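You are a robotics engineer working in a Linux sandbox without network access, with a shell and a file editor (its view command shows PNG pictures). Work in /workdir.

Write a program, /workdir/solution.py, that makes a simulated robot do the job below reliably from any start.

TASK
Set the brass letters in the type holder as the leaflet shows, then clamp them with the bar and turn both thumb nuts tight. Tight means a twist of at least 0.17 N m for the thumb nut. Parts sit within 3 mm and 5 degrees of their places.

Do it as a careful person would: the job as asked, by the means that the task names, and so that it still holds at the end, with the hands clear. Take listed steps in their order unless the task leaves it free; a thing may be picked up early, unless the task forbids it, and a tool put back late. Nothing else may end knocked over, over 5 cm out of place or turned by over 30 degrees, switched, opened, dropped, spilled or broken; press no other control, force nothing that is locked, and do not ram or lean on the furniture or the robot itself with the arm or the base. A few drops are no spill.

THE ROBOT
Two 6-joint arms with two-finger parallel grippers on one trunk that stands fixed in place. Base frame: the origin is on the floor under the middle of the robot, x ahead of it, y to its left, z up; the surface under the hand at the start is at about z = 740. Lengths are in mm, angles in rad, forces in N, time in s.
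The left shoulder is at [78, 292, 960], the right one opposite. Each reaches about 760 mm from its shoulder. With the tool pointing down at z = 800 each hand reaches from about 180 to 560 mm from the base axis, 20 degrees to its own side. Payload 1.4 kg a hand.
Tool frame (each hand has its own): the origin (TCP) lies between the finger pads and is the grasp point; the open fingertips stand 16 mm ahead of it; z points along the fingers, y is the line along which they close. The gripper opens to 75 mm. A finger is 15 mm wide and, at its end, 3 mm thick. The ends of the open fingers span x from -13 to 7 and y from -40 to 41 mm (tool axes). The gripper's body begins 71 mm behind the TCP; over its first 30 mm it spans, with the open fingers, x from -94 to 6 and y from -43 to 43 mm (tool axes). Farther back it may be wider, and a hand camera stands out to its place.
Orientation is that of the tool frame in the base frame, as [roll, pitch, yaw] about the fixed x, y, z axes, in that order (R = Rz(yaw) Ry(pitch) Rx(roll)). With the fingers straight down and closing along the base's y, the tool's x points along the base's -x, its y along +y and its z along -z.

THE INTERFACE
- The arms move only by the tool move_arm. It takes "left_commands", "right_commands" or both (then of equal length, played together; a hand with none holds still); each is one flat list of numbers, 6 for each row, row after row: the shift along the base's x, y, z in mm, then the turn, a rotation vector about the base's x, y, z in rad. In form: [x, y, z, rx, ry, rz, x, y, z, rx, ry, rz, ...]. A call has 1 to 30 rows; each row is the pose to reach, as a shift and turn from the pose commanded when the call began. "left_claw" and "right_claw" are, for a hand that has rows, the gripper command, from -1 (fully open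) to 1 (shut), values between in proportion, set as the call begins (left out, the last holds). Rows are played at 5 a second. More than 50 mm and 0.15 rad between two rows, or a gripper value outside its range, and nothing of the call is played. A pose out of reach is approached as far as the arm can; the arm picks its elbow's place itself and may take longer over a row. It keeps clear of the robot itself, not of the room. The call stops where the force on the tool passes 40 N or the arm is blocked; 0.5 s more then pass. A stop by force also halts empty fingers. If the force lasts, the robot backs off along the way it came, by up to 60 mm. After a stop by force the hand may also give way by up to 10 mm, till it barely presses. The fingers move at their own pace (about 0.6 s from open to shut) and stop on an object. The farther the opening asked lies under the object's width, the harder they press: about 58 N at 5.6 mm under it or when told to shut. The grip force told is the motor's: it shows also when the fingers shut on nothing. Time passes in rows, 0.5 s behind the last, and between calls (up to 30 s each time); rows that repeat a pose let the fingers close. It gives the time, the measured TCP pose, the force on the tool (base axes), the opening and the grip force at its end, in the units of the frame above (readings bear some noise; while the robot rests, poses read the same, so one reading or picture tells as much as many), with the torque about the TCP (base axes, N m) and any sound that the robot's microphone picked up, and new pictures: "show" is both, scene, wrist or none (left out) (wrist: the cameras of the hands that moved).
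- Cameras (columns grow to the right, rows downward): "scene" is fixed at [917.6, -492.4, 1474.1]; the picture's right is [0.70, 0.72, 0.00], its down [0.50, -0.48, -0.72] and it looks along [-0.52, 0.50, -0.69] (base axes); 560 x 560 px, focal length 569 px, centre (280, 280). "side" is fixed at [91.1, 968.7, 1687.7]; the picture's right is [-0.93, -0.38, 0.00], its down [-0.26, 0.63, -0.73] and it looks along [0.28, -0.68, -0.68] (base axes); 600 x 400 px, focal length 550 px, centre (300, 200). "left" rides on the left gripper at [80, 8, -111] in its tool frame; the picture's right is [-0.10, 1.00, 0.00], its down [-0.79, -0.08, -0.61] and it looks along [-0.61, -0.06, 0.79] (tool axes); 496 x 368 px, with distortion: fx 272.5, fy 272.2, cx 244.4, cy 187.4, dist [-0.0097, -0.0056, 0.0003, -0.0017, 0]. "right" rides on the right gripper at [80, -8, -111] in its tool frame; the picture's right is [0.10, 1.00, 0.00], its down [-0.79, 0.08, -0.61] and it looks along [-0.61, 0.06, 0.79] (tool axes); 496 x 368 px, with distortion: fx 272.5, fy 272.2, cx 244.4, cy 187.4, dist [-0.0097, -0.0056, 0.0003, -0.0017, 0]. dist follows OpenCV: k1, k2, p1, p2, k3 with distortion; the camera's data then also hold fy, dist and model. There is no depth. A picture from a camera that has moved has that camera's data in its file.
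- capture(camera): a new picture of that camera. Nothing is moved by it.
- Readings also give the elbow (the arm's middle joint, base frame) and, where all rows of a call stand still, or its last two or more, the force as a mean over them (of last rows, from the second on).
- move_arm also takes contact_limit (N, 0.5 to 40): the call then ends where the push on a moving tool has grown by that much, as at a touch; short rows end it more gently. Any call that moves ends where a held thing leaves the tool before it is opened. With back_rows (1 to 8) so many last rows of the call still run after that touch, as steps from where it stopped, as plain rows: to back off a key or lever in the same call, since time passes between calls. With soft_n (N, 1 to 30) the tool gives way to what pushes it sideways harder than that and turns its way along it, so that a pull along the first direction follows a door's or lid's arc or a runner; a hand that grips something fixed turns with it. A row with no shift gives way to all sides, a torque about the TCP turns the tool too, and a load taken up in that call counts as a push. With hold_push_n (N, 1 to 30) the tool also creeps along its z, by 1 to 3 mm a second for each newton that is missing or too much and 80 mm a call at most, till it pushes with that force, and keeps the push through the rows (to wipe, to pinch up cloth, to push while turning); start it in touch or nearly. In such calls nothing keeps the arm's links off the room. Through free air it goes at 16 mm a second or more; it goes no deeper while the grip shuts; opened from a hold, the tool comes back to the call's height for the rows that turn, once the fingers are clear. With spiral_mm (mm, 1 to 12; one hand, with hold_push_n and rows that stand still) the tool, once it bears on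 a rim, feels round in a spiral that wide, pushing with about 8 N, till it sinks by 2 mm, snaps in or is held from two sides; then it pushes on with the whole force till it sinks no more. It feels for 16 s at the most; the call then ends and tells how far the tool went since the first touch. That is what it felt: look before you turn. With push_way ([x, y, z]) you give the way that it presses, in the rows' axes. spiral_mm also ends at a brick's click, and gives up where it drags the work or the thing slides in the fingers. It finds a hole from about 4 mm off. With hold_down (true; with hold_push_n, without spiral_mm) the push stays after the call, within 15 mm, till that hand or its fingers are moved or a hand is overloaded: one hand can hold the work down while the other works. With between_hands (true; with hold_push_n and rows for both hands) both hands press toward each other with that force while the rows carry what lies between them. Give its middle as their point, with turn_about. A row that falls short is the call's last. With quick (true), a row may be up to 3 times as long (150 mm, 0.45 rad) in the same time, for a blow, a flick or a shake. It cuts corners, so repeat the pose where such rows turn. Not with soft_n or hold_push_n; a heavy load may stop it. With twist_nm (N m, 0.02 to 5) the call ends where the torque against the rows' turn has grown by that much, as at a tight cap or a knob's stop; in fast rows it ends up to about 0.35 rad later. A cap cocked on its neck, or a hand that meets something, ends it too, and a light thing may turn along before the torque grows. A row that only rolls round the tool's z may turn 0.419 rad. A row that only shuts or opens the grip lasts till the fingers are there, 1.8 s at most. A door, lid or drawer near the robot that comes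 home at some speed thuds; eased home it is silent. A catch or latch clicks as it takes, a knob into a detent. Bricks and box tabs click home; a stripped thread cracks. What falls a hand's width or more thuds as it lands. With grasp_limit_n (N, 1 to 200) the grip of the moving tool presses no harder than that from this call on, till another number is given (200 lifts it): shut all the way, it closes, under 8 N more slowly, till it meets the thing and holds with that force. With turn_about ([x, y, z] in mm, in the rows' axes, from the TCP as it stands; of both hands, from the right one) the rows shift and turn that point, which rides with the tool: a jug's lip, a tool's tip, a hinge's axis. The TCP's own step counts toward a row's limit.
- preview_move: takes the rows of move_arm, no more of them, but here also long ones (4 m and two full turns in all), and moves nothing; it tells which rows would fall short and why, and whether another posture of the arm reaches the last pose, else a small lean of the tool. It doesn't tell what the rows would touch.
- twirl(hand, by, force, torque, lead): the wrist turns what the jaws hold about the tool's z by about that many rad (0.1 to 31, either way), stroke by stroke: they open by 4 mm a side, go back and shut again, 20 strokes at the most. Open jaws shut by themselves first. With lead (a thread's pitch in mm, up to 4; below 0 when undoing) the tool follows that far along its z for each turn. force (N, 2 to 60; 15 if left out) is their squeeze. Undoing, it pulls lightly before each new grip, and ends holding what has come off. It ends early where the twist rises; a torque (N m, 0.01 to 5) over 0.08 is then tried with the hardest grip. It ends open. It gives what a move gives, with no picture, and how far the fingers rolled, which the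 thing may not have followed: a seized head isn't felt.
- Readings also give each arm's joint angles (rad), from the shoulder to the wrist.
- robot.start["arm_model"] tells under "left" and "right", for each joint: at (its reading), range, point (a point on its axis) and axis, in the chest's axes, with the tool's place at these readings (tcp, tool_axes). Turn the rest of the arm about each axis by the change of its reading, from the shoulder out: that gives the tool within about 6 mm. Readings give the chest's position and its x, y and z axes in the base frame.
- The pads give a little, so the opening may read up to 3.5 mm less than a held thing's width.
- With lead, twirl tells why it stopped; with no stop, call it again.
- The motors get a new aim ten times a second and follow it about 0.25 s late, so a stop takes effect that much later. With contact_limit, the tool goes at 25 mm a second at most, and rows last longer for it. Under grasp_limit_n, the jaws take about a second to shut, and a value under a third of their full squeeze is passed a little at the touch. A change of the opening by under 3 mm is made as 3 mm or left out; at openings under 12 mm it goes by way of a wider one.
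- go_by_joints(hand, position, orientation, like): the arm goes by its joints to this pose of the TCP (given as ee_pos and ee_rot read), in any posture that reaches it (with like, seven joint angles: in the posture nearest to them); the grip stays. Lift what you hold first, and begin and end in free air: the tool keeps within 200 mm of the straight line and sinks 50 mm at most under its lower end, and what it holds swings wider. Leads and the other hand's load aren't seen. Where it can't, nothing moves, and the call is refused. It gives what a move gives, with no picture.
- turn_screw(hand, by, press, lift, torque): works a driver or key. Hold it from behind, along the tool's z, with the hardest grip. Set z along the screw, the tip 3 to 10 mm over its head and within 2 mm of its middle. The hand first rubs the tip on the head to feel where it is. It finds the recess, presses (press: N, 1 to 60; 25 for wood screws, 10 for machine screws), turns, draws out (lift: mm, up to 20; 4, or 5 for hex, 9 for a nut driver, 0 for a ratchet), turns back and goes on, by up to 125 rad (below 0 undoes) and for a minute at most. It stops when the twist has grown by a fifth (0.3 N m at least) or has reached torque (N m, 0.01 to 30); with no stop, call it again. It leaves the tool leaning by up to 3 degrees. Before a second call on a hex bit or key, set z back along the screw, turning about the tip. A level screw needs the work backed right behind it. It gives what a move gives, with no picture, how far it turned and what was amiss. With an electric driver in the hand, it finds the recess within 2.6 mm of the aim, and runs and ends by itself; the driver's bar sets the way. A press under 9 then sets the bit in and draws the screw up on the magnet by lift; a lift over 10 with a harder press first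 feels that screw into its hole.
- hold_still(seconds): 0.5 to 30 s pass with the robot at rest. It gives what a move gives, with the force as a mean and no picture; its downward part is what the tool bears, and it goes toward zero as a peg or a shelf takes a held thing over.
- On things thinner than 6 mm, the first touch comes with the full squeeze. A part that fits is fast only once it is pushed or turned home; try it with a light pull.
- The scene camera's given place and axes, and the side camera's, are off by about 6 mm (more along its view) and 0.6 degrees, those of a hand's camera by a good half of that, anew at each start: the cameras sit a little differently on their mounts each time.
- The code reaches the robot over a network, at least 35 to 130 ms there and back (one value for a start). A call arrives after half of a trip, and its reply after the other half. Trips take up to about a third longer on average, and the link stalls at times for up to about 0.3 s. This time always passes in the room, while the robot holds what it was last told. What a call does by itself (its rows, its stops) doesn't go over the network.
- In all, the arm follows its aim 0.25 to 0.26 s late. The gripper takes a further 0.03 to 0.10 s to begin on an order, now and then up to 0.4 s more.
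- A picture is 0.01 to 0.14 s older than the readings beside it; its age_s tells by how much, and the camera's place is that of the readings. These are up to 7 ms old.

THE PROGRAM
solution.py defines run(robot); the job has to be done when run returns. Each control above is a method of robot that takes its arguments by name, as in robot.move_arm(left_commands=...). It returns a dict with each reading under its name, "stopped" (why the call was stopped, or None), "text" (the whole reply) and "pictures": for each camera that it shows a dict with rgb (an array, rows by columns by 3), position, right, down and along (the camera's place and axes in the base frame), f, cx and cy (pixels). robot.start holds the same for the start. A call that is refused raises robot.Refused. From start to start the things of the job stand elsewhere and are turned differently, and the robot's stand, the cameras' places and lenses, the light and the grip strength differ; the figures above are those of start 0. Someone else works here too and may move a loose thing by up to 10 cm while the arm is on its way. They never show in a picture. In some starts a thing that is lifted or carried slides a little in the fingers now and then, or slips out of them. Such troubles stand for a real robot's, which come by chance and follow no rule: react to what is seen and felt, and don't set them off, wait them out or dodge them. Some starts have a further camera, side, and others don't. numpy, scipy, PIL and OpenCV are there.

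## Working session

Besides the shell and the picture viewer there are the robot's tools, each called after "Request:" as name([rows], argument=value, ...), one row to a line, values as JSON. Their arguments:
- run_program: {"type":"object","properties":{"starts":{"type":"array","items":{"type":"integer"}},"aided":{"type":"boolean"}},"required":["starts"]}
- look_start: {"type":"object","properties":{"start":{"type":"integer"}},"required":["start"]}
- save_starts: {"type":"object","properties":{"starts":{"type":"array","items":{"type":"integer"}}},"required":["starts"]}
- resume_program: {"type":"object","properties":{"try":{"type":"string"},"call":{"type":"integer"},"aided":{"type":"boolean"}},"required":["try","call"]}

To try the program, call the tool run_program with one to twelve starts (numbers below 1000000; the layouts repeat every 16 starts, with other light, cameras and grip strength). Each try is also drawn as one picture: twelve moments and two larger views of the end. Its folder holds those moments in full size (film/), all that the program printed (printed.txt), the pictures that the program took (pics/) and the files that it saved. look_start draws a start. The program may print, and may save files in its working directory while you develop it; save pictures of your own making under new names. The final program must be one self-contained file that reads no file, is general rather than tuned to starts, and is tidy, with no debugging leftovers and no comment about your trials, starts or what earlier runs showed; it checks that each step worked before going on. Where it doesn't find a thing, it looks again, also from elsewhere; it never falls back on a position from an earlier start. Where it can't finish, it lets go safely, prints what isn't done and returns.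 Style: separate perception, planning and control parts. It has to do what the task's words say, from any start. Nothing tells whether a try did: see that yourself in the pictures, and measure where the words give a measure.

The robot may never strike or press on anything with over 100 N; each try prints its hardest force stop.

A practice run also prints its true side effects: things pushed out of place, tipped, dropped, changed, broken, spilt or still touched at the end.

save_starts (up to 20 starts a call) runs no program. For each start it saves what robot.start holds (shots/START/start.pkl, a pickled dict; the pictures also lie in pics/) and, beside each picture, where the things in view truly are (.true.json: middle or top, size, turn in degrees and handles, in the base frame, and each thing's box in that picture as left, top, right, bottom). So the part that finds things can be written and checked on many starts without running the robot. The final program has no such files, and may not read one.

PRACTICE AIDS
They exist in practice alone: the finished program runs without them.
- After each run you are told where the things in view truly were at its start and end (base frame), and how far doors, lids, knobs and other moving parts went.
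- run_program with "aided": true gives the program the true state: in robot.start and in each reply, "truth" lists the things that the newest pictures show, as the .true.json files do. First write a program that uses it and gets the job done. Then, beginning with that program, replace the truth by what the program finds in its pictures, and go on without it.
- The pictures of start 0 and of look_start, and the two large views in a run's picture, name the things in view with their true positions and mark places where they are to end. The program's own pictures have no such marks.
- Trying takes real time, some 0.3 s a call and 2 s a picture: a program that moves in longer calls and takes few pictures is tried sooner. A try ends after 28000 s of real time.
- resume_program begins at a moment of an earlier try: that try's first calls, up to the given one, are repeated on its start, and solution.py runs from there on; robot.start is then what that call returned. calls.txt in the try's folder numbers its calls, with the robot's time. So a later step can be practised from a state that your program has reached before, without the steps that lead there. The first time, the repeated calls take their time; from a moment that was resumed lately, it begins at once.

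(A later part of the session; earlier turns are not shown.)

```bash
cd /workdir && cat src/45_world.py
```

```text
# ======================================================================================
# Perception: keeping track of the parts
# ======================================================================================


@dataclass(eq=False)
class Thing:
    """A loose part. While its face has not been read, its kind is a guess from its outline."""

    kind: str
    pose: np.ndarray
    read: bool = False
    sure: bool = False  # its face was read in a close and clear view
    grain: float = 9.0  # mm a pixel in the view that gave its pose
    seen: int = 0  # the number of the view that last showed it
    looks: int = 0
    done: bool = False
    views: list = field(default_factory=list)
    barred: list = field(default_factory=list)  # hands and grasps that failed on it where it is
    votes: dict = field(default_factory=dict)  # for each letter, what the views so far say for it

    @property
    def middle(self):
        return carry(self.pose, SHAPES[self.kind].middle)

    @property
    def upright(self):
        return self.pose[2, 2] > 0.99

    @property
    def leans(self):
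        return (RESTS[:, 2, :3] @ self.pose[2, :3]).max() < 0.99

    @property
    def lead(self):
        """How much more speaks for its letter than for any other."""
        return min([self.votes.get(self.kind, 0) - vote for kind, vote in self.votes.items() if kind != self.kind], default=0)

    def distrust(self):
        self.sure, self.votes = False, {}

    def solids(self):
        return [box(self.pose, low, high) for low, high in SHAPES[self.kind].boxes]


class World:
    """What the program believes about the table."""

    def __init__(self, start):
        self.chains = {side: Chain(start, side) for side in SIDES}
        mounts = {}
        for side in SIDES:
            turn = Rotation.from_euler("xyz", start[f"{side}_ee_rot"]).as_rotvec()
            mounts[side] = inv(pose(start[f"{side}_ee_pos"], turn)) @ camera_pose(start["pictures"][side])
        self.calibration = Calibration(self.chains, mounts)
        self.things = []
        self.views = 0
        self.lost = None  # where a part last went missing
        self.doubt = False  # a part that was set may have been upset since

    @property
    def holder(self):
        return self.calibration.fixture(0)

    @property
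    def bench(self):
        """The frame in which the table and the leaflet are known."""
        return self.holder if self.calibration.home is None else self.calibration.home

    def pieces(self):
        return [piece for thing in self.things for piece in pieces_of(thing.kind, thing.pose)]

    def walls(self):
        """The tall things that stand still."""
        return robot_solids(self.chains) + (leaflet_solids(self.bench) if self.calibration.known[0] else [])

    def space(self, without=(), holder=True):
        solids = self.walls()
        if self.calibration.known[0] and holder:
            solids.append(box(self.holder, (-HOLDER_HALF[0], -HOLDER_HALF[1], 0), (*HOLDER_HALF, SPINE)))
            solids += [box(self.holder, (-3, y - 3, 0), (3, y + 3, STUD_TOP)) for y in (-STUD_Y, STUD_Y)]
        for index in (1, 2):
            if self.calibration.known[index]:
                solids.append(box(self.calibration.fixture(index), (*np.negative(TRAY_HALF), 0), (*TRAY_HALF, FELT - TABLE)))
        if self.calibration.known[2]:
            solids += [box(self.calibration.fixture(2), (x - 6, -100, 0), (x + 6, -50, 16)) for x in (-60, 60)]
        return Space(solids + [solid for thing in self.things if thing not in without for solid in thing.solids()])

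    def grounds(self, point):
        """The heights of the level tops that a part with its middle over this point may rest on."""
        local = abs(carry(inv(self.holder), point))[:2]
        if (local < HOLDER_HALF).all():
            return [TABLE + FLOOR, TABLE + RAIL] if local[1] < ROWS[0][2] else [TABLE + RAIL]
        for index in (1, 2):
            local = abs(carry(inv(self.calibration.fixture(index)), point))[:2]
            if self.calibration.known[index] and (local < TRAY_HALF).all():
                return [FELT]
        return [TABLE]

    def may_lean(self, point):
        """Whether there is anything round a point for a nut to lean on."""
        ring = point + carry(spin(Z, np.arange(12) * np.pi / 6), 17 * X)
        ring[:, 2] = min(self.grounds(spot)[0] for spot in ring) + 4
        own = [thing for thing in self.things if norm((thing.middle - point)[:2]) < 14]
        return self.space(own).clearance(np.eye(4), np.c_[ring, np.zeros(12)]) < 3

    def on_table(self, points):
        local = carry(inv(self.bench), points)
        behind = (local[..., 0] > 146) & (abs(local[..., 1] + 38) < 215)
        return (local[..., 0] > -235) & (local[..., 0] < 260) & (abs(local[..., 1]) < 560) & ~behind

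    def in_sight(self, view, point):
        """Whether a point lies over the table, with no wall between it and the camera."""
        for place, half in self.walls():
            eye, end = carry(inv(place), np.array([view.eye, point]))
            enter, leave = passage(eye[None], end - eye, -half, half)
            if max(enter[0], 0) < min(leave[0], 1):
                return False
        return bool(self.on_table(point))

    def masks(self, view, point, thing=None):
        """The pixels that other things hide in front of a point, and those that they take up at all."""
        others = [other for other in self.things if other is not thing and other.kind != "lump"
                  and (other.kind == "bar" or unit(other.middle - view.eye) @ unit(point - view.eye) > 0.9)]
        nearer = [other for other in others if other.kind != "bar"
                  and norm((other.middle - view.eye)[:2]) < norm((point - view.eye)[:2])]
        paint = lambda things, grow: view.paint([p for t in things for p in pieces_of(t.kind, t.pose)], grow)
        return view.hidden | paint(nearer, 0), view.hidden | paint(others, 2)

    def lower(self, view, kind, place, height):
        """Move a part along the line of sight till its lowest corner is at this height."""
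        ray = carry(place, SHAPES[kind].middle * (1, 1, 1.6)) - view.eye
        return shifted(place, ray * (height - carry(place, SHAPES[kind].corners)[:, 2].min()) / min(ray[2], -1.0))

    def refine(self, view, kind, place, masks, face=True):
        """Fit a part freely; if it then nearly rests on a level top, make it rest there."""
        fit = fit_part(view, kind, place, FREE, masks, face=face)
        ups = RESTS[:, 2, :3] @ fit.pose[:3, :3].T
        up = ups[np.argmax(ups[:, 2])]
        low = carry(fit.pose, SHAPES[kind].corners)[:, 2].min()
        vague = 1 + 2 * (kind == "nut")  # a disc tells little of its distance and its tilt
        if up[2] < np.cos((7 + 3 * vague) * DEG) and (kind != "nut" or self.may_lean(place[:3, 3])):
            for height in (TABLE, FELT):  # it leans on something, with its lowest corner on the ground
                laid = self.lower(view, kind, fit.pose, height)
                foot = min(carry(laid, SHAPES[kind].corners), key=lambda corner: corner[2])
                if abs(height - low) < 6 * vague ** 1.4 and height in self.grounds(foot):
                    fit.pose = laid
                    break
            return fit
        centre = pose(SHAPES[kind].middle * (1, 1, 1.6))
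        place = nudge(fit.pose @ centre, np.r_[0, 0, 0, np.cross(up, Z)]) @ inv(centre)
        for height in sorted((TABLE, TABLE + FLOOR, FELT, TABLE + RAIL), key=lambda height: abs(height - low)):
            laid = self.lower(view, kind, place, height)
            close = abs(height - low) < 0.03 * vague * norm(laid[:3, 3] - view.eye) + 2
            if close and height in self.grounds(carry(laid, SHAPES[kind].middle)):
                return fit_part(view, kind, laid, LEVEL, masks, (2, 2, 2), face)
        return fit

    def read(self, view, faces, reach, turns, masks, kinds=tuple(WIDTHS), least=0.935, votes=None):
        """The best fit of a glyph or a nut near any of these poses of a face; None if nothing fits.

        One letter may pass for another in a single view. With votes, the letter must be the best in all views together.
        """
        guesses = [guess for place in faces if face_sight(view, place)[0] > 0.35
                   for guess in read_face(view, place, reach, kinds, turns, masks[0])[:4] if guess[1] > 0.55]
        fits = [self.refine(view, kind, place, masks) for kind, _, place in guesses]

        def holds(fit):  # a clear glyph needs no outline, and a clear outline makes up for a dull glyph
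            if fit.kind == "nut":
                return fit.face > least and not fit.outline < 0.45
            if fit.outline < 0.15:
                return fit.face > min(least + 0.2, 0.99 if fit.kind == "I" else 0.97)
            return fit.face > least - 0.04 * (fit.outline > 0.7 and self.grain(view, fit.pose) < 1.25)

        scores = {kind: max([0] + [evidence(kind, fit.face) for fit in fits if fit.kind == kind and fit.face > 0])
                  for kind in kinds}
        fits = [fit for fit in fits if holds(fit) and cover(view, fit.kind, fit.pose, masks)[0] > 0.15]
        if fits and votes is not None:
            votes.update({kind: votes.get(kind, 0) + max(scores[kind] - max(scores.values()), -6) for kind in kinds})
            fits = [fit for fit in fits if fit.kind == max(votes, key=votes.get)]
        return max(fits, key=lambda fit: evidence(fit.kind, fit.face), default=None)

    def guess(self, view, thing, masks):
        """Blocks and nuts at rest, ranked by how their outlines agree with all close views of a thing."""
        ground = self.grounds(thing.middle)[-1]
        laid = lambda kind, rest, yaws, z=ground: [
            (kind, place) for place in resting(kind, spin(Z, np.multiply(yaws, DEG)) @ rest, thing.middle, z)]
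        lying = [guess for kind in "ILTV" for rest in RESTS[[1, 3]] for guess in laid(kind, rest, range(0, 360, 15))]
        on_end = [[guess for kind in "ILTV" for guess in laid(kind, rest, range(0, 180, 20))] for rest in RESTS[[0, 5]]]
        nuts = laid("nut", RESTS[0], [0]) + laid("nut", RESTS[1], range(0, 180, 20))
        if self.may_lean(thing.middle):
            nuts += [guess for tilt in (22, 38) for guess in laid("nut", spin(X, tilt * DEG), range(0, 360, 30), TABLE)]
        guesses = [(thing.kind, thing.pose)] * (thing.kind != "lump") + match_outlines(view, lying, 14, masks[1])[:7]
        flip = lambda kind, place: nudge(place @ pose(SHAPES[kind].middle), np.pi * np.eye(6)[5]) @ pose(-SHAPES[kind].middle)
        guesses += [(kind, flip(kind, place)) for kind, place in guesses[:4]]
        for some, count in zip(on_end + [nuts], (2, 2, 5)):
            guesses += match_outlines(view, some, 14, masks[1])[:count]
        thing.views = thing.views[-3:] + [view]
        all_masks, scored = [self.masks(seen, thing.middle, thing) for seen in thing.views], []
        for kind, place in guesses:
            scores = []
            for seen, seen_masks in zip(thing.views, all_masks):
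                fit = fit_part(seen, kind, place, LEVEL, seen_masks, (4, 2, 2), face=False)
                scores.append(agreement(seen, fit, seen_masks))
                place = fit.pose
            scored.append((np.mean(scores), kind, place))
        return sorted(scored, key=lambda entry: -entry[0])

    def identify(self, view, thing):
        """Try to tell what an unread thing is."""
        masks, ground = self.masks(view, thing.middle, thing), self.grounds(thing.middle)[-1]
        under = lambda height: pose(view.on_level(view.project(thing.middle), ground + 0.6 * height) * (1, 1, 0) + ground * Z)
        fit = self.read(view, [under(NUT_HEIGHT)], 14, [0], masks, ("nut",))
        fit = fit or self.read(view, [under(TYPE_HEIGHT)], 18, np.arange(0, 360, 15) * DEG, masks, votes=thing.votes)
        if not fit and norm(thing.middle - view.eye) < 240:
            guesses = self.guess(view, thing, masks)
            ends = [place @ end for _, kind, place in guesses[:4] if kind != "nut" and abs(place[2, 2]) < 0.5
                    for end in (np.eye(4), pose(BODY_HEIGHT * Z, np.pi * X))]
            fit = self.read(view, ends, 8, np.arange(4) * np.pi / 2, masks, votes=thing.votes)
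            nuts = [place for _, kind, place in guesses[:3] if kind == "nut"]
            fit = fit or self.read(view, nuts, 6, [0], masks, ("nut",))
            score, thing.kind, thing.pose = guesses[0]
            if not fit and score > max([0.65] + [other + 0.12 for other, kind, _ in guesses if kind != "nut"]):
                fit = self.refine(view, "nut", thing.pose, masks, face=False)  # no block is that round
            if score < 0.5:
                thing.kind, thing.pose = "lump", resting("lump", RESTS[0], thing.middle, ground)
        if fit:
            self.take(thing, view, fit)

    def take(self, thing, view, fit):
        flipped = fit.kind in REVERSIBLE and fit.pose[:3, 0] @ thing.pose[:3, 0] < 0
        thing.kind, thing.pose, thing.read, thing.views = fit.kind, fit.pose @ spin(Z, np.pi * flipped), True, []
        thing.grain, thing.seen = self.grain(view, fit.pose), self.views
        thing.sure |= thing.grain < 1.1 and fit.face > 0.96

    @staticmethod
    def grain(view, place):
        return norm(place[:3, 3] - view.eye) / view.focal[0] / max(face_sight(view, place)[0], 0.3) ** 0.5

    def follow(self, view, thing):
        """Check a known thing against a view. Tells whether it is still there."""
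        masks = self.masks(view, thing.middle, thing)
        inside, _, showing = cover(view, thing.kind, thing.pose, masks)
        if showing < 0.8:
            return True
        if inside < 0.2 and thing.read and fit_part(view, thing.kind, thing.pose, LEVEL, masks, (2, 2, 2)).face > 0.93:
            return True  # the lamp's reflection bleaches the brass
        if inside < 0.08:
            return False
        if thing.done:
            return True
        if not thing.read:
            self.identify(view, thing)
            thing.seen = self.views
            return True
        grain, cosine = self.grain(view, thing.pose), face_sight(view, thing.pose)[0]
        if cosine > 0.4 and grain < 1.3:
            block, fit = thing.kind in WIDTHS, None
            if block and thing.lead < 9:
                fit = self.read(view, [thing.pose], 6, [0, np.pi], masks, votes=thing.votes)
            fit = fit or self.read(view, [thing.pose], 6, [0], masks, (thing.kind,), 0.68 if block and thing.sure else 0.935)
            better = fit and fit.kind != thing.kind or grain < max(1.3 * thing.grain, 0.8)
            if fit and fit.face > 0.85 and (better or norm(fit.pose[:3, 3] - thing.pose[:3, 3]) > 5):
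                self.take(thing, view, fit)
            if block and not fit and in_shadow(view, thing.kind, thing.pose):
                return not fit_part(view, thing.kind, thing.pose, LEVEL, masks, (2, 2), False).outline < 0.5
            if fit or block:
                return bool(fit) or showing < 0.97 or cosine < 0.6
        if (thing.kind == "nut" or not thing.upright) and norm(thing.middle - view.eye) < 220:
            fit = self.refine(view, thing.kind, thing.pose, masks, face=False)
            if fit.outline > 0.55:
                thing.pose, thing.seen = fit.pose, self.views
            return not fit.outline < 0.25
        return True

    def discover(self, view):
        """Add the brass in a view that no known thing explains."""
        tried = []
        rims = view.paint([carry(self.calibration.fixture(index), rim) for index in (1, 2) for rim in TRAY_RIMS], 2)
        for _ in range(20):
            known = view.paint(self.pieces() + tried, 4)
            loose = ((view.brass > 0.6) & ~view.glare & (known == 0) & (view.hidden == 0)).astype(np.uint8)
            loose = cv2.morphologyEx(cv2.morphologyEx(loose, cv2.MORPH_OPEN, np.ones((2, 2))), cv2.MORPH_CLOSE, np.ones((5, 5)))
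            depth = cv2.distanceTransform(np.pad(loose, 1), cv2.DIST_L2, 3)[1:-1, 1:-1]
            count, labels, stats, centres = cv2.connectedComponentsWithStats(loose)
            blobs = []
            for label in range(1, count):
                own = depth * (labels == label)
                core = np.argwhere(own > 0.7 * own.max())[:, ::-1]
                pixel = core[np.argmin(norm(core - centres[label]))]
                point = view.on_level(pixel, TABLE + 18)
                scale = norm(point - view.eye) / view.focal[0]
                if (own.max() * scale > 4.5 and 130 < stats[label, 4] * scale ** 2 < 5000 and scale < 1.35
                        and rims[labels == label].mean() < 0.85  # bright wood is nearly as yellow as brass
                        and unit(view.eye - point)[2] > 0.55 and self.in_sight(view, point)):
                    blobs.append((scale, point))
            blobs = [blob for blob in blobs if all(norm((blob[1] - thing.middle)[:2]) > 14 for thing in self.things)]
            if not blobs:
                return
            point = min(blobs, key=lambda blob: blob[0])[1]
            thing = Thing("lump", resting("lump", RESTS[0], point, self.grounds(point)[-1]), seen=self.views)
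            tried += pieces_of(thing.kind, thing.pose)
            self.things.append(thing)
            self.identify(view, thing)
            self.merge(thing)
            if thing in self.things:
                tried.pop()

    def find_bar(self, views):
        """Search views for the bar: on its rests, on the table, and lying across the type. None if it is not there."""
        off_holder = lambda points: self.on_table(points) & (
            abs(carry(inv(self.holder), points))[..., :2] > np.add(HOLDER_HALF, 8)).any(-1)
        masks = [view.hidden for view in views]
        for near, height in ((off_holder, FELT + 8), (off_holder, TABLE + 2), (self.on_table, TABLE + RAIL + 16)):
            for place in find_strips(views, BAR_HALF, height + BAR_HEIGHT, near)[:4]:
                place = shifted(place, -BAR_HEIGHT * Z)
                place = fit_edges(views, masks, BAR_SIDES, place, [3, 0, 6, 0.03, 0.003, 0.03], (6, 4))[0]
                fit = fit_bar(views, masks, place, [3, 0, 3, 0.01, 0.001, 0.02], 2, 40)
                if fit.outline > 0.66 and not fit.face < 0.2:
                    return Thing("bar", fit.pose, True)
        return None

    def follow_bar(self, view, bar):
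        """Check the bar against a view. Tells whether it is still there."""
        mask = view.hidden | view.paint([piece for thing in self.things if thing is not bar and thing.middle[2] > bar.middle[2]
                                         for piece in pieces_of(thing.kind, thing.pose)], 1)
        if view.shows(view.project(carry(bar.pose, BAR_SIDES.points)), mask).mean() < 0.35:
            return True
        return not fit_bar([view], [mask], bar.pose, [2, 0, 2, 0.005, 0.001, 0.02], 7, 0).outline < 0.4

    def holes(self, bar):
        """Where the bar's holes are in the holder, the right one first."""
        holes = carry(inv(self.holder) @ bar.pose, STUDS)
        return holes[np.argsort(holes[:, 1])]

    def locate_bar(self, bar, holes):
        """Place the bar by where its holes were seen. Tells whether that fits."""
        if any(hole is None for hole in holes) or abs(norm(holes[1] - holes[0]) - 2 * STUD_Y) > 5:
            return False
        if (abs(carry(inv(self.holder), np.array(holes)) - SPINE / 2 * Z) < (*HOLDER_HALF, 5)).all(1).any():
            return False  # the spine with a stud looks much like the bar with a hole
        for hole in holes:
            by_stud = norm((carry(self.holder, STUDS) - hole)[:, :2]).min() < 20
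            levels = TABLE + np.array([BAR_SEAT, STUD_TOP] if by_stud else [0, FELT - TABLE, RAIL, FLOOR + TYPE_HEIGHT])
            level = levels[np.argmin(abs(levels - hole[2]))]
            hole[2] = level if abs(level - hole[2]) < 5 else hole[2]
        bar.pose = bar_between(*holes)
        return True

    def nut_height(self, view, end):
        """The height of the underside of a nut on a stud; None if the view shows no nut there."""
        masks, spread = (view.hidden, view.hidden), np.diag([0.5, 0.5, 5, 0, 0, 0])
        fits = [fit_part(view, "nut", self.holder @ pose(STUDS[end] + height * Z), spread, masks, (5, 3, 2, 2), False)
                for height in np.arange(CLAMPED - 2, STUD_TOP + 2, 3)]
        fit = max(fits, key=lambda fit: agreement(view, fit, masks))
        return fit.pose[2, 3] - TABLE if agreement(view, fit, masks) > 0.5 else None

    def find_held(self, view, thing):
        """Where a held part sits between the fingers; None if it does not show.

        The picture tells little along the line of sight, so the grasp is trusted unless the part has clearly slid.
        """
        axes, masks = np.kron(np.eye(2), view.tool[:3, :3]), (view.hidden, view.hidden)
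        snug = axes * [0.8, 0.3, 0.8, 0.006, 0.015, 0.006]
        slid = np.c_[axes * [1.5, 0.3, 1.5, 0.006, 0.08, 0.006], axes[:, [0, 2]] @ axes[2, [0, 2]] * 4]
        if thing.kind == "bar":
            fit = fit_bar([view], [view.hidden], thing.pose, [0.3, 0, 1, 0.03, 0.003, 0.006], 0, 20)
            return fit if fit.outline > 0.5 else None
        if not thing.read:
            return None
        if thing.kind == "nut":  # in the hand's shadow its bore hardly shows
            fits = [fit_part(view, "nut", thing.pose, snug, masks, (5, 3, 2, 2), False)]
            fits += [fit_part(view, "nut", shifted(thing.pose, -drop * Z), slid, masks, (5, 3, 2, 2), False) for drop in (0, 5)]
            fit = max(fits, key=lambda fit: agreement(view, fit, masks) + 0.15 * (fit is fits[0]))
            return fit if fit.outline > 0.25 and cover(view, "nut", fit.pose, masks)[0] > 0.6 else None
        shows = lambda fit: fit.face > 0.88 or (fit.outline > 0.4 and not fit.face < 0.7)
        fit = fit_part(view, thing.kind, thing.pose, snug, masks, (5, 3, 2, 2))
        if shows(fit) and norm(gap(fit.pose, thing.pose)[:3]) < 2.5:
            return fit
        starts = [thing.pose]
        if face_sight(view, thing.pose)[0] > 0.35:
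            starts.append(read_face(view, thing.pose, 9, (thing.kind,), [0], view.hidden)[0][2])
        fits = [fit_part(view, thing.kind, start, slid, masks, (8, 5, 3, 2, 2)) for start in starts]
        fit = max(fits, key=lambda fit: np.nan_to_num(fit.face) + 0.1 * np.nan_to_num(fit.outline))
        return fit if shows(fit) else None

    def pinpoint(self, view, thing):
        """A thing's pose as it stands to the camera of this view, trusting the picture more than the heights."""
        if thing.kind == "bar":
            fit = fit_bar([view], [view.hidden], thing.pose, [2, 0, 0, 0, 0, 0.007], 4, 6)
            return fit.pose if fit.outline > 0.6 else thing.pose
        masks = self.masks(view, thing.middle, thing)
        fit = fit_part(view, thing.kind, thing.pose, np.diag([4, 4, 1.5, 0.01, 0.01, 0.08]), masks, (3, 2, 2),
                       thing.read and thing.kind != "nut")
        return fit.pose if fit.face > 0.8 or fit.outline > 0.5 else thing.pose

    def surplus(self, thing):
        """Whether more parts have been taken for this one's kind than the kit has."""
        return sum(other.read and other.kind == thing.kind for other in self.things) > KIT.count(thing.kind)

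    def on_holder(self, thing):
        """Whether a part reaches over the holder, or stands hard by its slots."""
        points = abs(carry(inv(self.holder) @ thing.pose, SHAPES[thing.kind].points))
        return bool((points[:, :2] < np.add(HOLDER_HALF, (4, 0))).all(1).any())

    def stud_under(self, thing):
        """The end at whose stud a part seems to sit; None if it is at neither."""
        near = norm(carry(inv(self.holder), thing.middle) - STUDS - THREAD_TOP * Z) < 25
        return int(np.argmax(near)) if near.any() else None

    def stands(self, view, kind, place):
        """Whether a view shows this letter, rather than any other, within the tolerance of this pose."""
        if face_sight(view, place)[0] < 0.6:
            return False
        guesses = read_face(view, place, 6, tuple(WIDTHS), [0, np.pi], view.hidden)
        rivals = [guess for guess in guesses[:2] if guess[0] != kind]
        fit, *others = [fit_part(view, letter, found, LEVEL, (view.hidden, 1 + view.hidden), (2, 2, 2))
                        for letter, _, found in read_face(view, place, 6, (kind,), [0], view.hidden) + rivals]
        if any(evidence(other.kind, other.face) > evidence(kind, fit.face) + 2 for other in others):
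            return False
        error = gap(fit.pose, place)
        return fit.face > 0.85 and norm(error[:3]) < 2.8 and norm(error[3:]) < 5 * DEG

    def crowded(self, place, kind):
        """Whether a part at this pose would meet another."""
        points = carry(place, SHAPES[kind].points)
        return any(depth_in(points, solid).min() < 4 for thing in self.things for solid in thing.solids())

    def settled(self, thing):
        """The pose to which a part falls that was let go on an edge."""
        turn = shifted(thing.pose, -thing.pose[:3, 3])
        if thing.kind == "nut":
            return resting("nut", RESTS[0], thing.middle, self.grounds(thing.middle)[0])
        ups = RESTS[:, 2, :3] @ turn[:3, :3].T
        axis = np.cross(ups[np.argmax(ups[:, 2])], Z)
        fallen = thing.middle + 17 * np.cross(axis, Z)
        return resting(thing.kind, spin(unit(axis), np.arcsin(norm(axis))) @ turn, fallen, self.grounds(fallen)[0])

    def merge(self, thing):
        """Of things that take up the same place, keep one that is set, or else this one."""
        clashes = lambda a, b: b.kind != "bar" and norm(a.middle - b.middle) < (23 if "lump" in (a.kind, b.kind) else 13)
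        if any(other.done and clashes(thing, other) for other in self.things):
            self.things.remove(thing)
        else:
            reach = lambda other: 22 if other.kind == "lump" and thing.read else 11
            self.things = [other for other in self.things if other is thing or other.done or other.kind == "bar"
                           or norm((other.middle - thing.middle)[:2]) > reach(other)]

    def note_set(self, block, letter, place):
        """Take note that a block stands in its place, whatever was thought to be there."""
        block.kind, block.pose, block.looks = letter, place, 0
        self.things = [thing for thing in self.things if thing is not block] + [block]
        self.merge(block)
        block.done, self.doubt = True, False

    def observe(self, view):
        """Bring the things up to date with a view."""
        self.views += 1
        for thing in sorted(self.things, key=lambda thing: (not thing.read, norm(thing.middle - view.eye))):
            near = norm(thing.middle - view.eye) < 370 and unit(view.eye - thing.middle)[2] > 0.35
            if thing not in self.things or not near or thing.kind == "bar" and (thing.done or self.on_holder(thing)):
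                continue
            if view.shows(view.project(thing.middle)) and self.in_sight(view, thing.middle):
                there = self.follow_bar(view, thing) if thing.kind == "bar" else self.follow(view, thing)
                if thing.done:
                    self.doubt |= not there
                elif not there:
                    self.things.remove(thing)
                    self.lost = thing.middle if thing.read else self.lost
                elif thing.seen == self.views:
                    self.merge(thing)
        self.discover(view)
```

```bash
cd /workdir && cat src/90_job.py
```

```text
# ======================================================================================
# The job
# ======================================================================================


class Job(Worker):
    """Decides from the state of the table what to do next, till all is done."""

    PATIENCE = 40  # after so many steps without progress the table is gone over anew, three times at most

    def __init__(self, robot):
        super().__init__(robot)
        self.places = [slot_places(*row) for row in ROWS]
        self.rows = [[] for _ in ROWS]  # the blocks that stand in their places
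        self.nuts = [None, None]  # the nuts on the studs
        self.untightened = [0, 1, 0]  # the first nut is tried again once the second has drawn the bar down
        self.proofed = False
        self.spots, self.searched = [], 0

    def loose(self, kind):
        return [thing for thing in self.world.things if thing.kind == kind and thing.read and not thing.done]

    def make(self, move):
        self.pick(move)
        self.put(self.hands[move.side], move.target)

    def clear(self, thing):
        """Take one step toward having a part read and standing free."""
        if not thing.read and thing.looks < 3:
            return self.inspect(thing)
        move = plan_away(self.world, thing)
        if move:
            return self.make(move)
        self.make_room(thing)

    def make_room(self, thing):
        """Move away a neighbour that keeps the fingers from a part. If that is no help, take the part anyhow."""
        thing.barred = []
        others = [other for other in self.world.things if other is not thing and not other.done
                  and other.kind not in ("bar", *SPARES) and norm(other.middle - thing.middle) < 70]
        for other in sorted(others, key=lambda other: norm(other.middle - thing.middle)):
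            if not other.read and other.looks < 3:
                return self.inspect(other)
            move = plan_away(self.world, other)
            if move:
                return self.make(move)
        if thing.looks < 2 or thing.kind in ("bar", "lump"):
            return self.inspect(thing)
        ground = max(self.world.grounds(thing.middle + 15 * way)[-1] for way in (X, -X, Y, -Y))
        thing.kind, thing.pose = "lump", resting("lump", RESTS[0], thing.middle, ground)
        thing.read, thing.looks = False, 3
        thing.distrust()
        self.clear(thing)

    def search(self):
        """Look at the next stretch of the table, beginning where a part last went missing."""
        if self.searched and not self.spots:  # what is missing may have been taken for another letter
            for thing in self.world.things:
                thing.looks = 0
                thing.distrust()
        if self.world.lost is not None or not self.spots:
            centre = self.world.holder[:3, 3] if self.world.lost is None else self.world.lost
            self.spots, self.searched, self.world.lost = plan_search(self.world, centre), 0, None
        self.searched += 1
        self.peek(self.spots.pop(0), 280)

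    def seek(self):
        """Take one step toward finding a part that is needed and not known."""
        for nut in list(filter(self.world.surplus, self.loose("nut"))):
            nut.read = False
        things = sorted(self.world.things, key=lambda thing: thing.looks)
        unread = [thing for thing in things if not thing.read]
        blocks = sorted((thing for thing in things if thing.kind in WIDTHS and thing.read and not thing.done),
                        key=lambda block: (not self.world.surplus(block), block.lead))
        unsure = [block for block in blocks if (block.lead < 9 or self.world.surplus(block)) and block.looks < 2]
        lying = [block for block in blocks if not block.upright and block.kind not in SPARES]
        if unread and unread[0].looks < 3:
            self.inspect(unread[0])
        elif len(things) < len(KIT) and (self.world.lost is not None or self.searched < 6):
            self.search()
        elif unread:
            self.clear(unread[self.mishaps % len(unread)])
        elif unsure:
            self.inspect(unsure[0])
        elif lying and (len(things) >= len(KIT) or self.world.surplus(lying[0])):
            self.clear(lying[0])  # a face is read best from above
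        else:
            self.search()

    def set_letter(self, row, places):
        letter, place = places[len(row)]
        blocks = self.loose(letter)
        strays = [thing for thing in self.world.things if not thing.done and self.world.on_holder(thing)]
        moves = [plan_letter(self.world, block, place) for block in blocks if not strays or strays == [block]]
        move = min(filter(None, moves), key=lambda move: move.cost, default=None)
        if move and move.thing.lead < 3.5 and move.thing.looks < 2:
            self.inspect(move.thing)
        elif move and move.last:
            self.pick(move)
            self.seat(self.hands[move.side], move.target, len(row) == len(places) - 1)
            if self.confirm(self.hands[move.side], letter, move.target):
                self.world.note_set(move.thing, letter, move.target)
                row.append(move.thing)
            else:
                move.thing.distrust()
        elif move:
            self.make(move)
        elif strays:
            self.clear(max(strays, key=lambda thing: thing.middle[1] + 3 * thing.middle[2] - 8 * thing.looks))
        elif blocks:
            self.clear(blocks[0])
        else:
            self.seek()

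    def confirm(self, hand, letter, place):
        """Whether a letter stands at its place, as seen from where the hand is or else from above."""
        if self.world.stands(self.look(hand, False), letter, place):
            return True
        view = self.peek(carry(place, TYPE_HEIGHT * Z), 170)
        return bool(view and self.world.stands(view, letter, place))

    def proofread(self):
        """Read both rows anew. From a letter that is not as it should be, the rest of its row counts as loose."""
        view = self.peek(carry(self.world.holder, TYPE_HEIGHT * Z), 200)
        for row in self.rows:
            for count, block in enumerate(row):
                if not (view and self.world.stands(view, block.kind, block.pose)
                        or self.confirm(self.nearest_hands(block.middle)[0], block.kind, block.pose)):
                    for other in row[count:]:
                        other.done = False
                    block.distrust()
                    del row[count:]
                    self.peek(block.middle, 170)
                    break
        self.world.doubt = False

    @property
    def bar(self):
        return next((thing for thing in self.world.things if thing.kind == "bar"), None)

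    def seek_bar(self):
        """Look for the bar: along the holder, where it was last seen, and then all over the table."""
        world, views = self.world, []
        centre = self.calibration.fixture(2)[:3, 3] if world.lost is None else world.lost
        if any(self.view_bar(Thing("bar", world.holder @ pose((x, 0, STUD_TOP)), True)) for x in (0, 25, -25)):
            return
        for spot in plan_search(world, centre):
            views += filter(None, [self.peek(spot, 350)])
            bar = views and world.find_bar(views[-3:])
            if bar and self.view_bar(bar):
                return

    def view_bar(self, bar):
        """Look at each end of the bar from two sides, and if need be from two others.

        Tells whether both were found; only then does the bar stay among the world's things.
        """
        world = self.world
        world.things = [thing for thing in world.things if thing.kind != "bar"] + [bar]
        across, ends, holes = bar.pose[:3, 0] * np.copysign(1, bar.pose[0, 0]), carry(bar.pose, STUDS), [None, None]
        for end in sorted((0, 1), key=lambda end: self.nearest_hands(ends[end])[0].side not in self.out):
            for distance, slants in ((170, (0, 0.65)), (200, (0.9, 0.25))):
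                if holes[end] is None:
                    views = [self.peek(ends[end], distance, aslant * across - Z, observe=False) for aslant in slants]
                    holes[end] = find_bar_end(views, bar.pose, STUDS[end]) if all(views) else None
            if holes[end] is None:
                break
        if world.locate_bar(bar, holes):
            return True
        world.things.remove(bar)
        world.lost = bar.middle
        return False

    def set_bar(self):
        world, bar = self.world, self.bar
        if not bar:
            return self.seek_bar()
        if not self.view_bar(bar):
            return None
        offsets = world.holes(bar) - STUDS - BAR_SEAT * Z
        if (abs(offsets) > (8, 45, 26)).any():
            move = plan_bar(world, bar)
            if not move:
                return self.make_room(bar)
            self.pick(move)
            return self.lay_bar(self.hands[move.side], move.target)
        ends = np.flatnonzero(norm(offsets) > 4)
        moves = [(move, end) for end in ends for move in [plan_bar_end(world, bar, end)] if move]
        if moves:  # an end that has fallen short of its stud comes first
            self.lower_bar_end(*min(moves, key=lambda entry: entry[0].cost + offsets[entry[1], 2] / 4))
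        elif not len(ends):
            bar.pose, bar.done = world.holder @ pose(BAR_SEAT * Z), True

    def view_nut(self, end):
        """The height of the nut on a stud, as seen from aside; None if there is none."""
        view = self.peek(carry(self.world.holder, STUDS[end] + THREAD_TOP * Z), 170, (0.5, 0, -1))
        return view and self.world.nut_height(view, end)

    def note_nut(self, end, height):
        """Take note of what sits on a stud: a nut at this height, or nothing."""
        world = self.world
        world.things = [thing for thing in world.things if world.stud_under(thing) != end]
        self.nuts[end] = height and Thing("nut", world.holder @ pose(STUDS[end] + height * Z), True, done=True)
        world.things += filter(None, [self.nuts[end]])

    def set_nut(self, end):
        height = self.view_nut(end)
        if height:
            return self.note_nut(end, height)
        nuts = self.loose("nut")
        plans = [plan for plan in (plan_nut(self.world, nut, end) for nut in nuts if nut.upright) if plan[0]]
        move, stroke = min(plans, key=lambda plan: plan[0].cost, default=(None, None))
        if move and move.last:
            self.pick(move)
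            self.start_nut(self.hands[move.side], stroke, move.grasp)
            self.note_nut(end, THREAD_TOP)
        elif move:
            self.make(move)
        elif nuts:
            self.clear(nuts[self.mishaps % len(nuts)])
        else:
            self.seek()

    def tighten(self, end):
        nut = self.nuts[end]
        stroke = min(sum(plan_strokes(self.world, end, [nut]), []), key=lambda stroke: stroke.cost)
        height, torque = self.run_down(stroke, end)
        height = height or self.view_nut(end)
        self.note_nut(end, height)
        if not height:
            self.world.lost = nut.middle
        elif torque >= self.TIGHT and height < CLAMPED + 2.5:
            self.untightened.pop(0)

    def advance(self):
        """Do the next thing that needs doing."""
        unset = [(row, places) for row, places in zip(self.rows, self.places) if len(row) < len(places)]
        covered = self.bar and self.world.on_holder(self.bar) and not unset
        if not self.surveyed:
            self.survey()
        elif self.astray > 1:
            self.follow_holder()
        elif not covered and (self.world.doubt or not (unset or self.proofed)):
            self.proofread()
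            self.proofed = not unset
        elif unset:
            self.proofed = False
            self.set_letter(*unset[0])
        elif not (self.bar and self.bar.done):
            self.set_bar()
        elif self.nuts[self.untightened[0]]:
            self.tighten(self.untightened[0])
        else:
            self.set_nut(self.untightened[0])

    def undone(self):
        """What is still to be done, in words."""
        steps = [f"setting {word[len(row):]} of {word}" for row, (word, *_) in zip(self.rows, ROWS) if len(row) < len(word)]
        steps += [] if self.bar and self.bar.done else ["laying the bar"]
        return steps + [f"tightening the {('right', 'left')[end]} nut" for end in sorted(set(self.untightened))]

    def attempt(self, step):
        """Take a step, after clearing up from a mishap in the one before. Tells whether it went through."""
        try:
            if self.setbacks:
                self.recover()
            step()
            self.setbacks = 0
        except Exception as trouble:  # whatever it was, things are looked at anew
            print(f"Trying again: {trouble}.")
            self.setbacks, self.mishaps = self.setbacks + 1, self.mishaps + 1
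        return not self.setbacks

    def withdraw(self):
        for side in sorted(self.out):
            self.park(self.hands[side])

    def run(self):
        best, idle = 0, 0
        while self.undone() and idle < 4 * self.PATIENCE:
            stuck = self.surveyed and idle and idle % self.PATIENCE == 0
            self.attempt(self.take_stock if stuck else self.advance)
            progress = sum(thing.done for thing in self.world.things) + 3 - len(self.untightened)
            best, idle = (progress, 0) if progress > best else (best, idle + 1)
        if not any(self.attempt(self.withdraw) for _ in range(4)):
            for hand in self.hands.values():
                hand.grip(OPEN)
        print("Not done: " + "; ".join(self.undone()) + "." if self.undone() else "The type is set and clamped.")


def run(robot):
    Job(robot).run()
```

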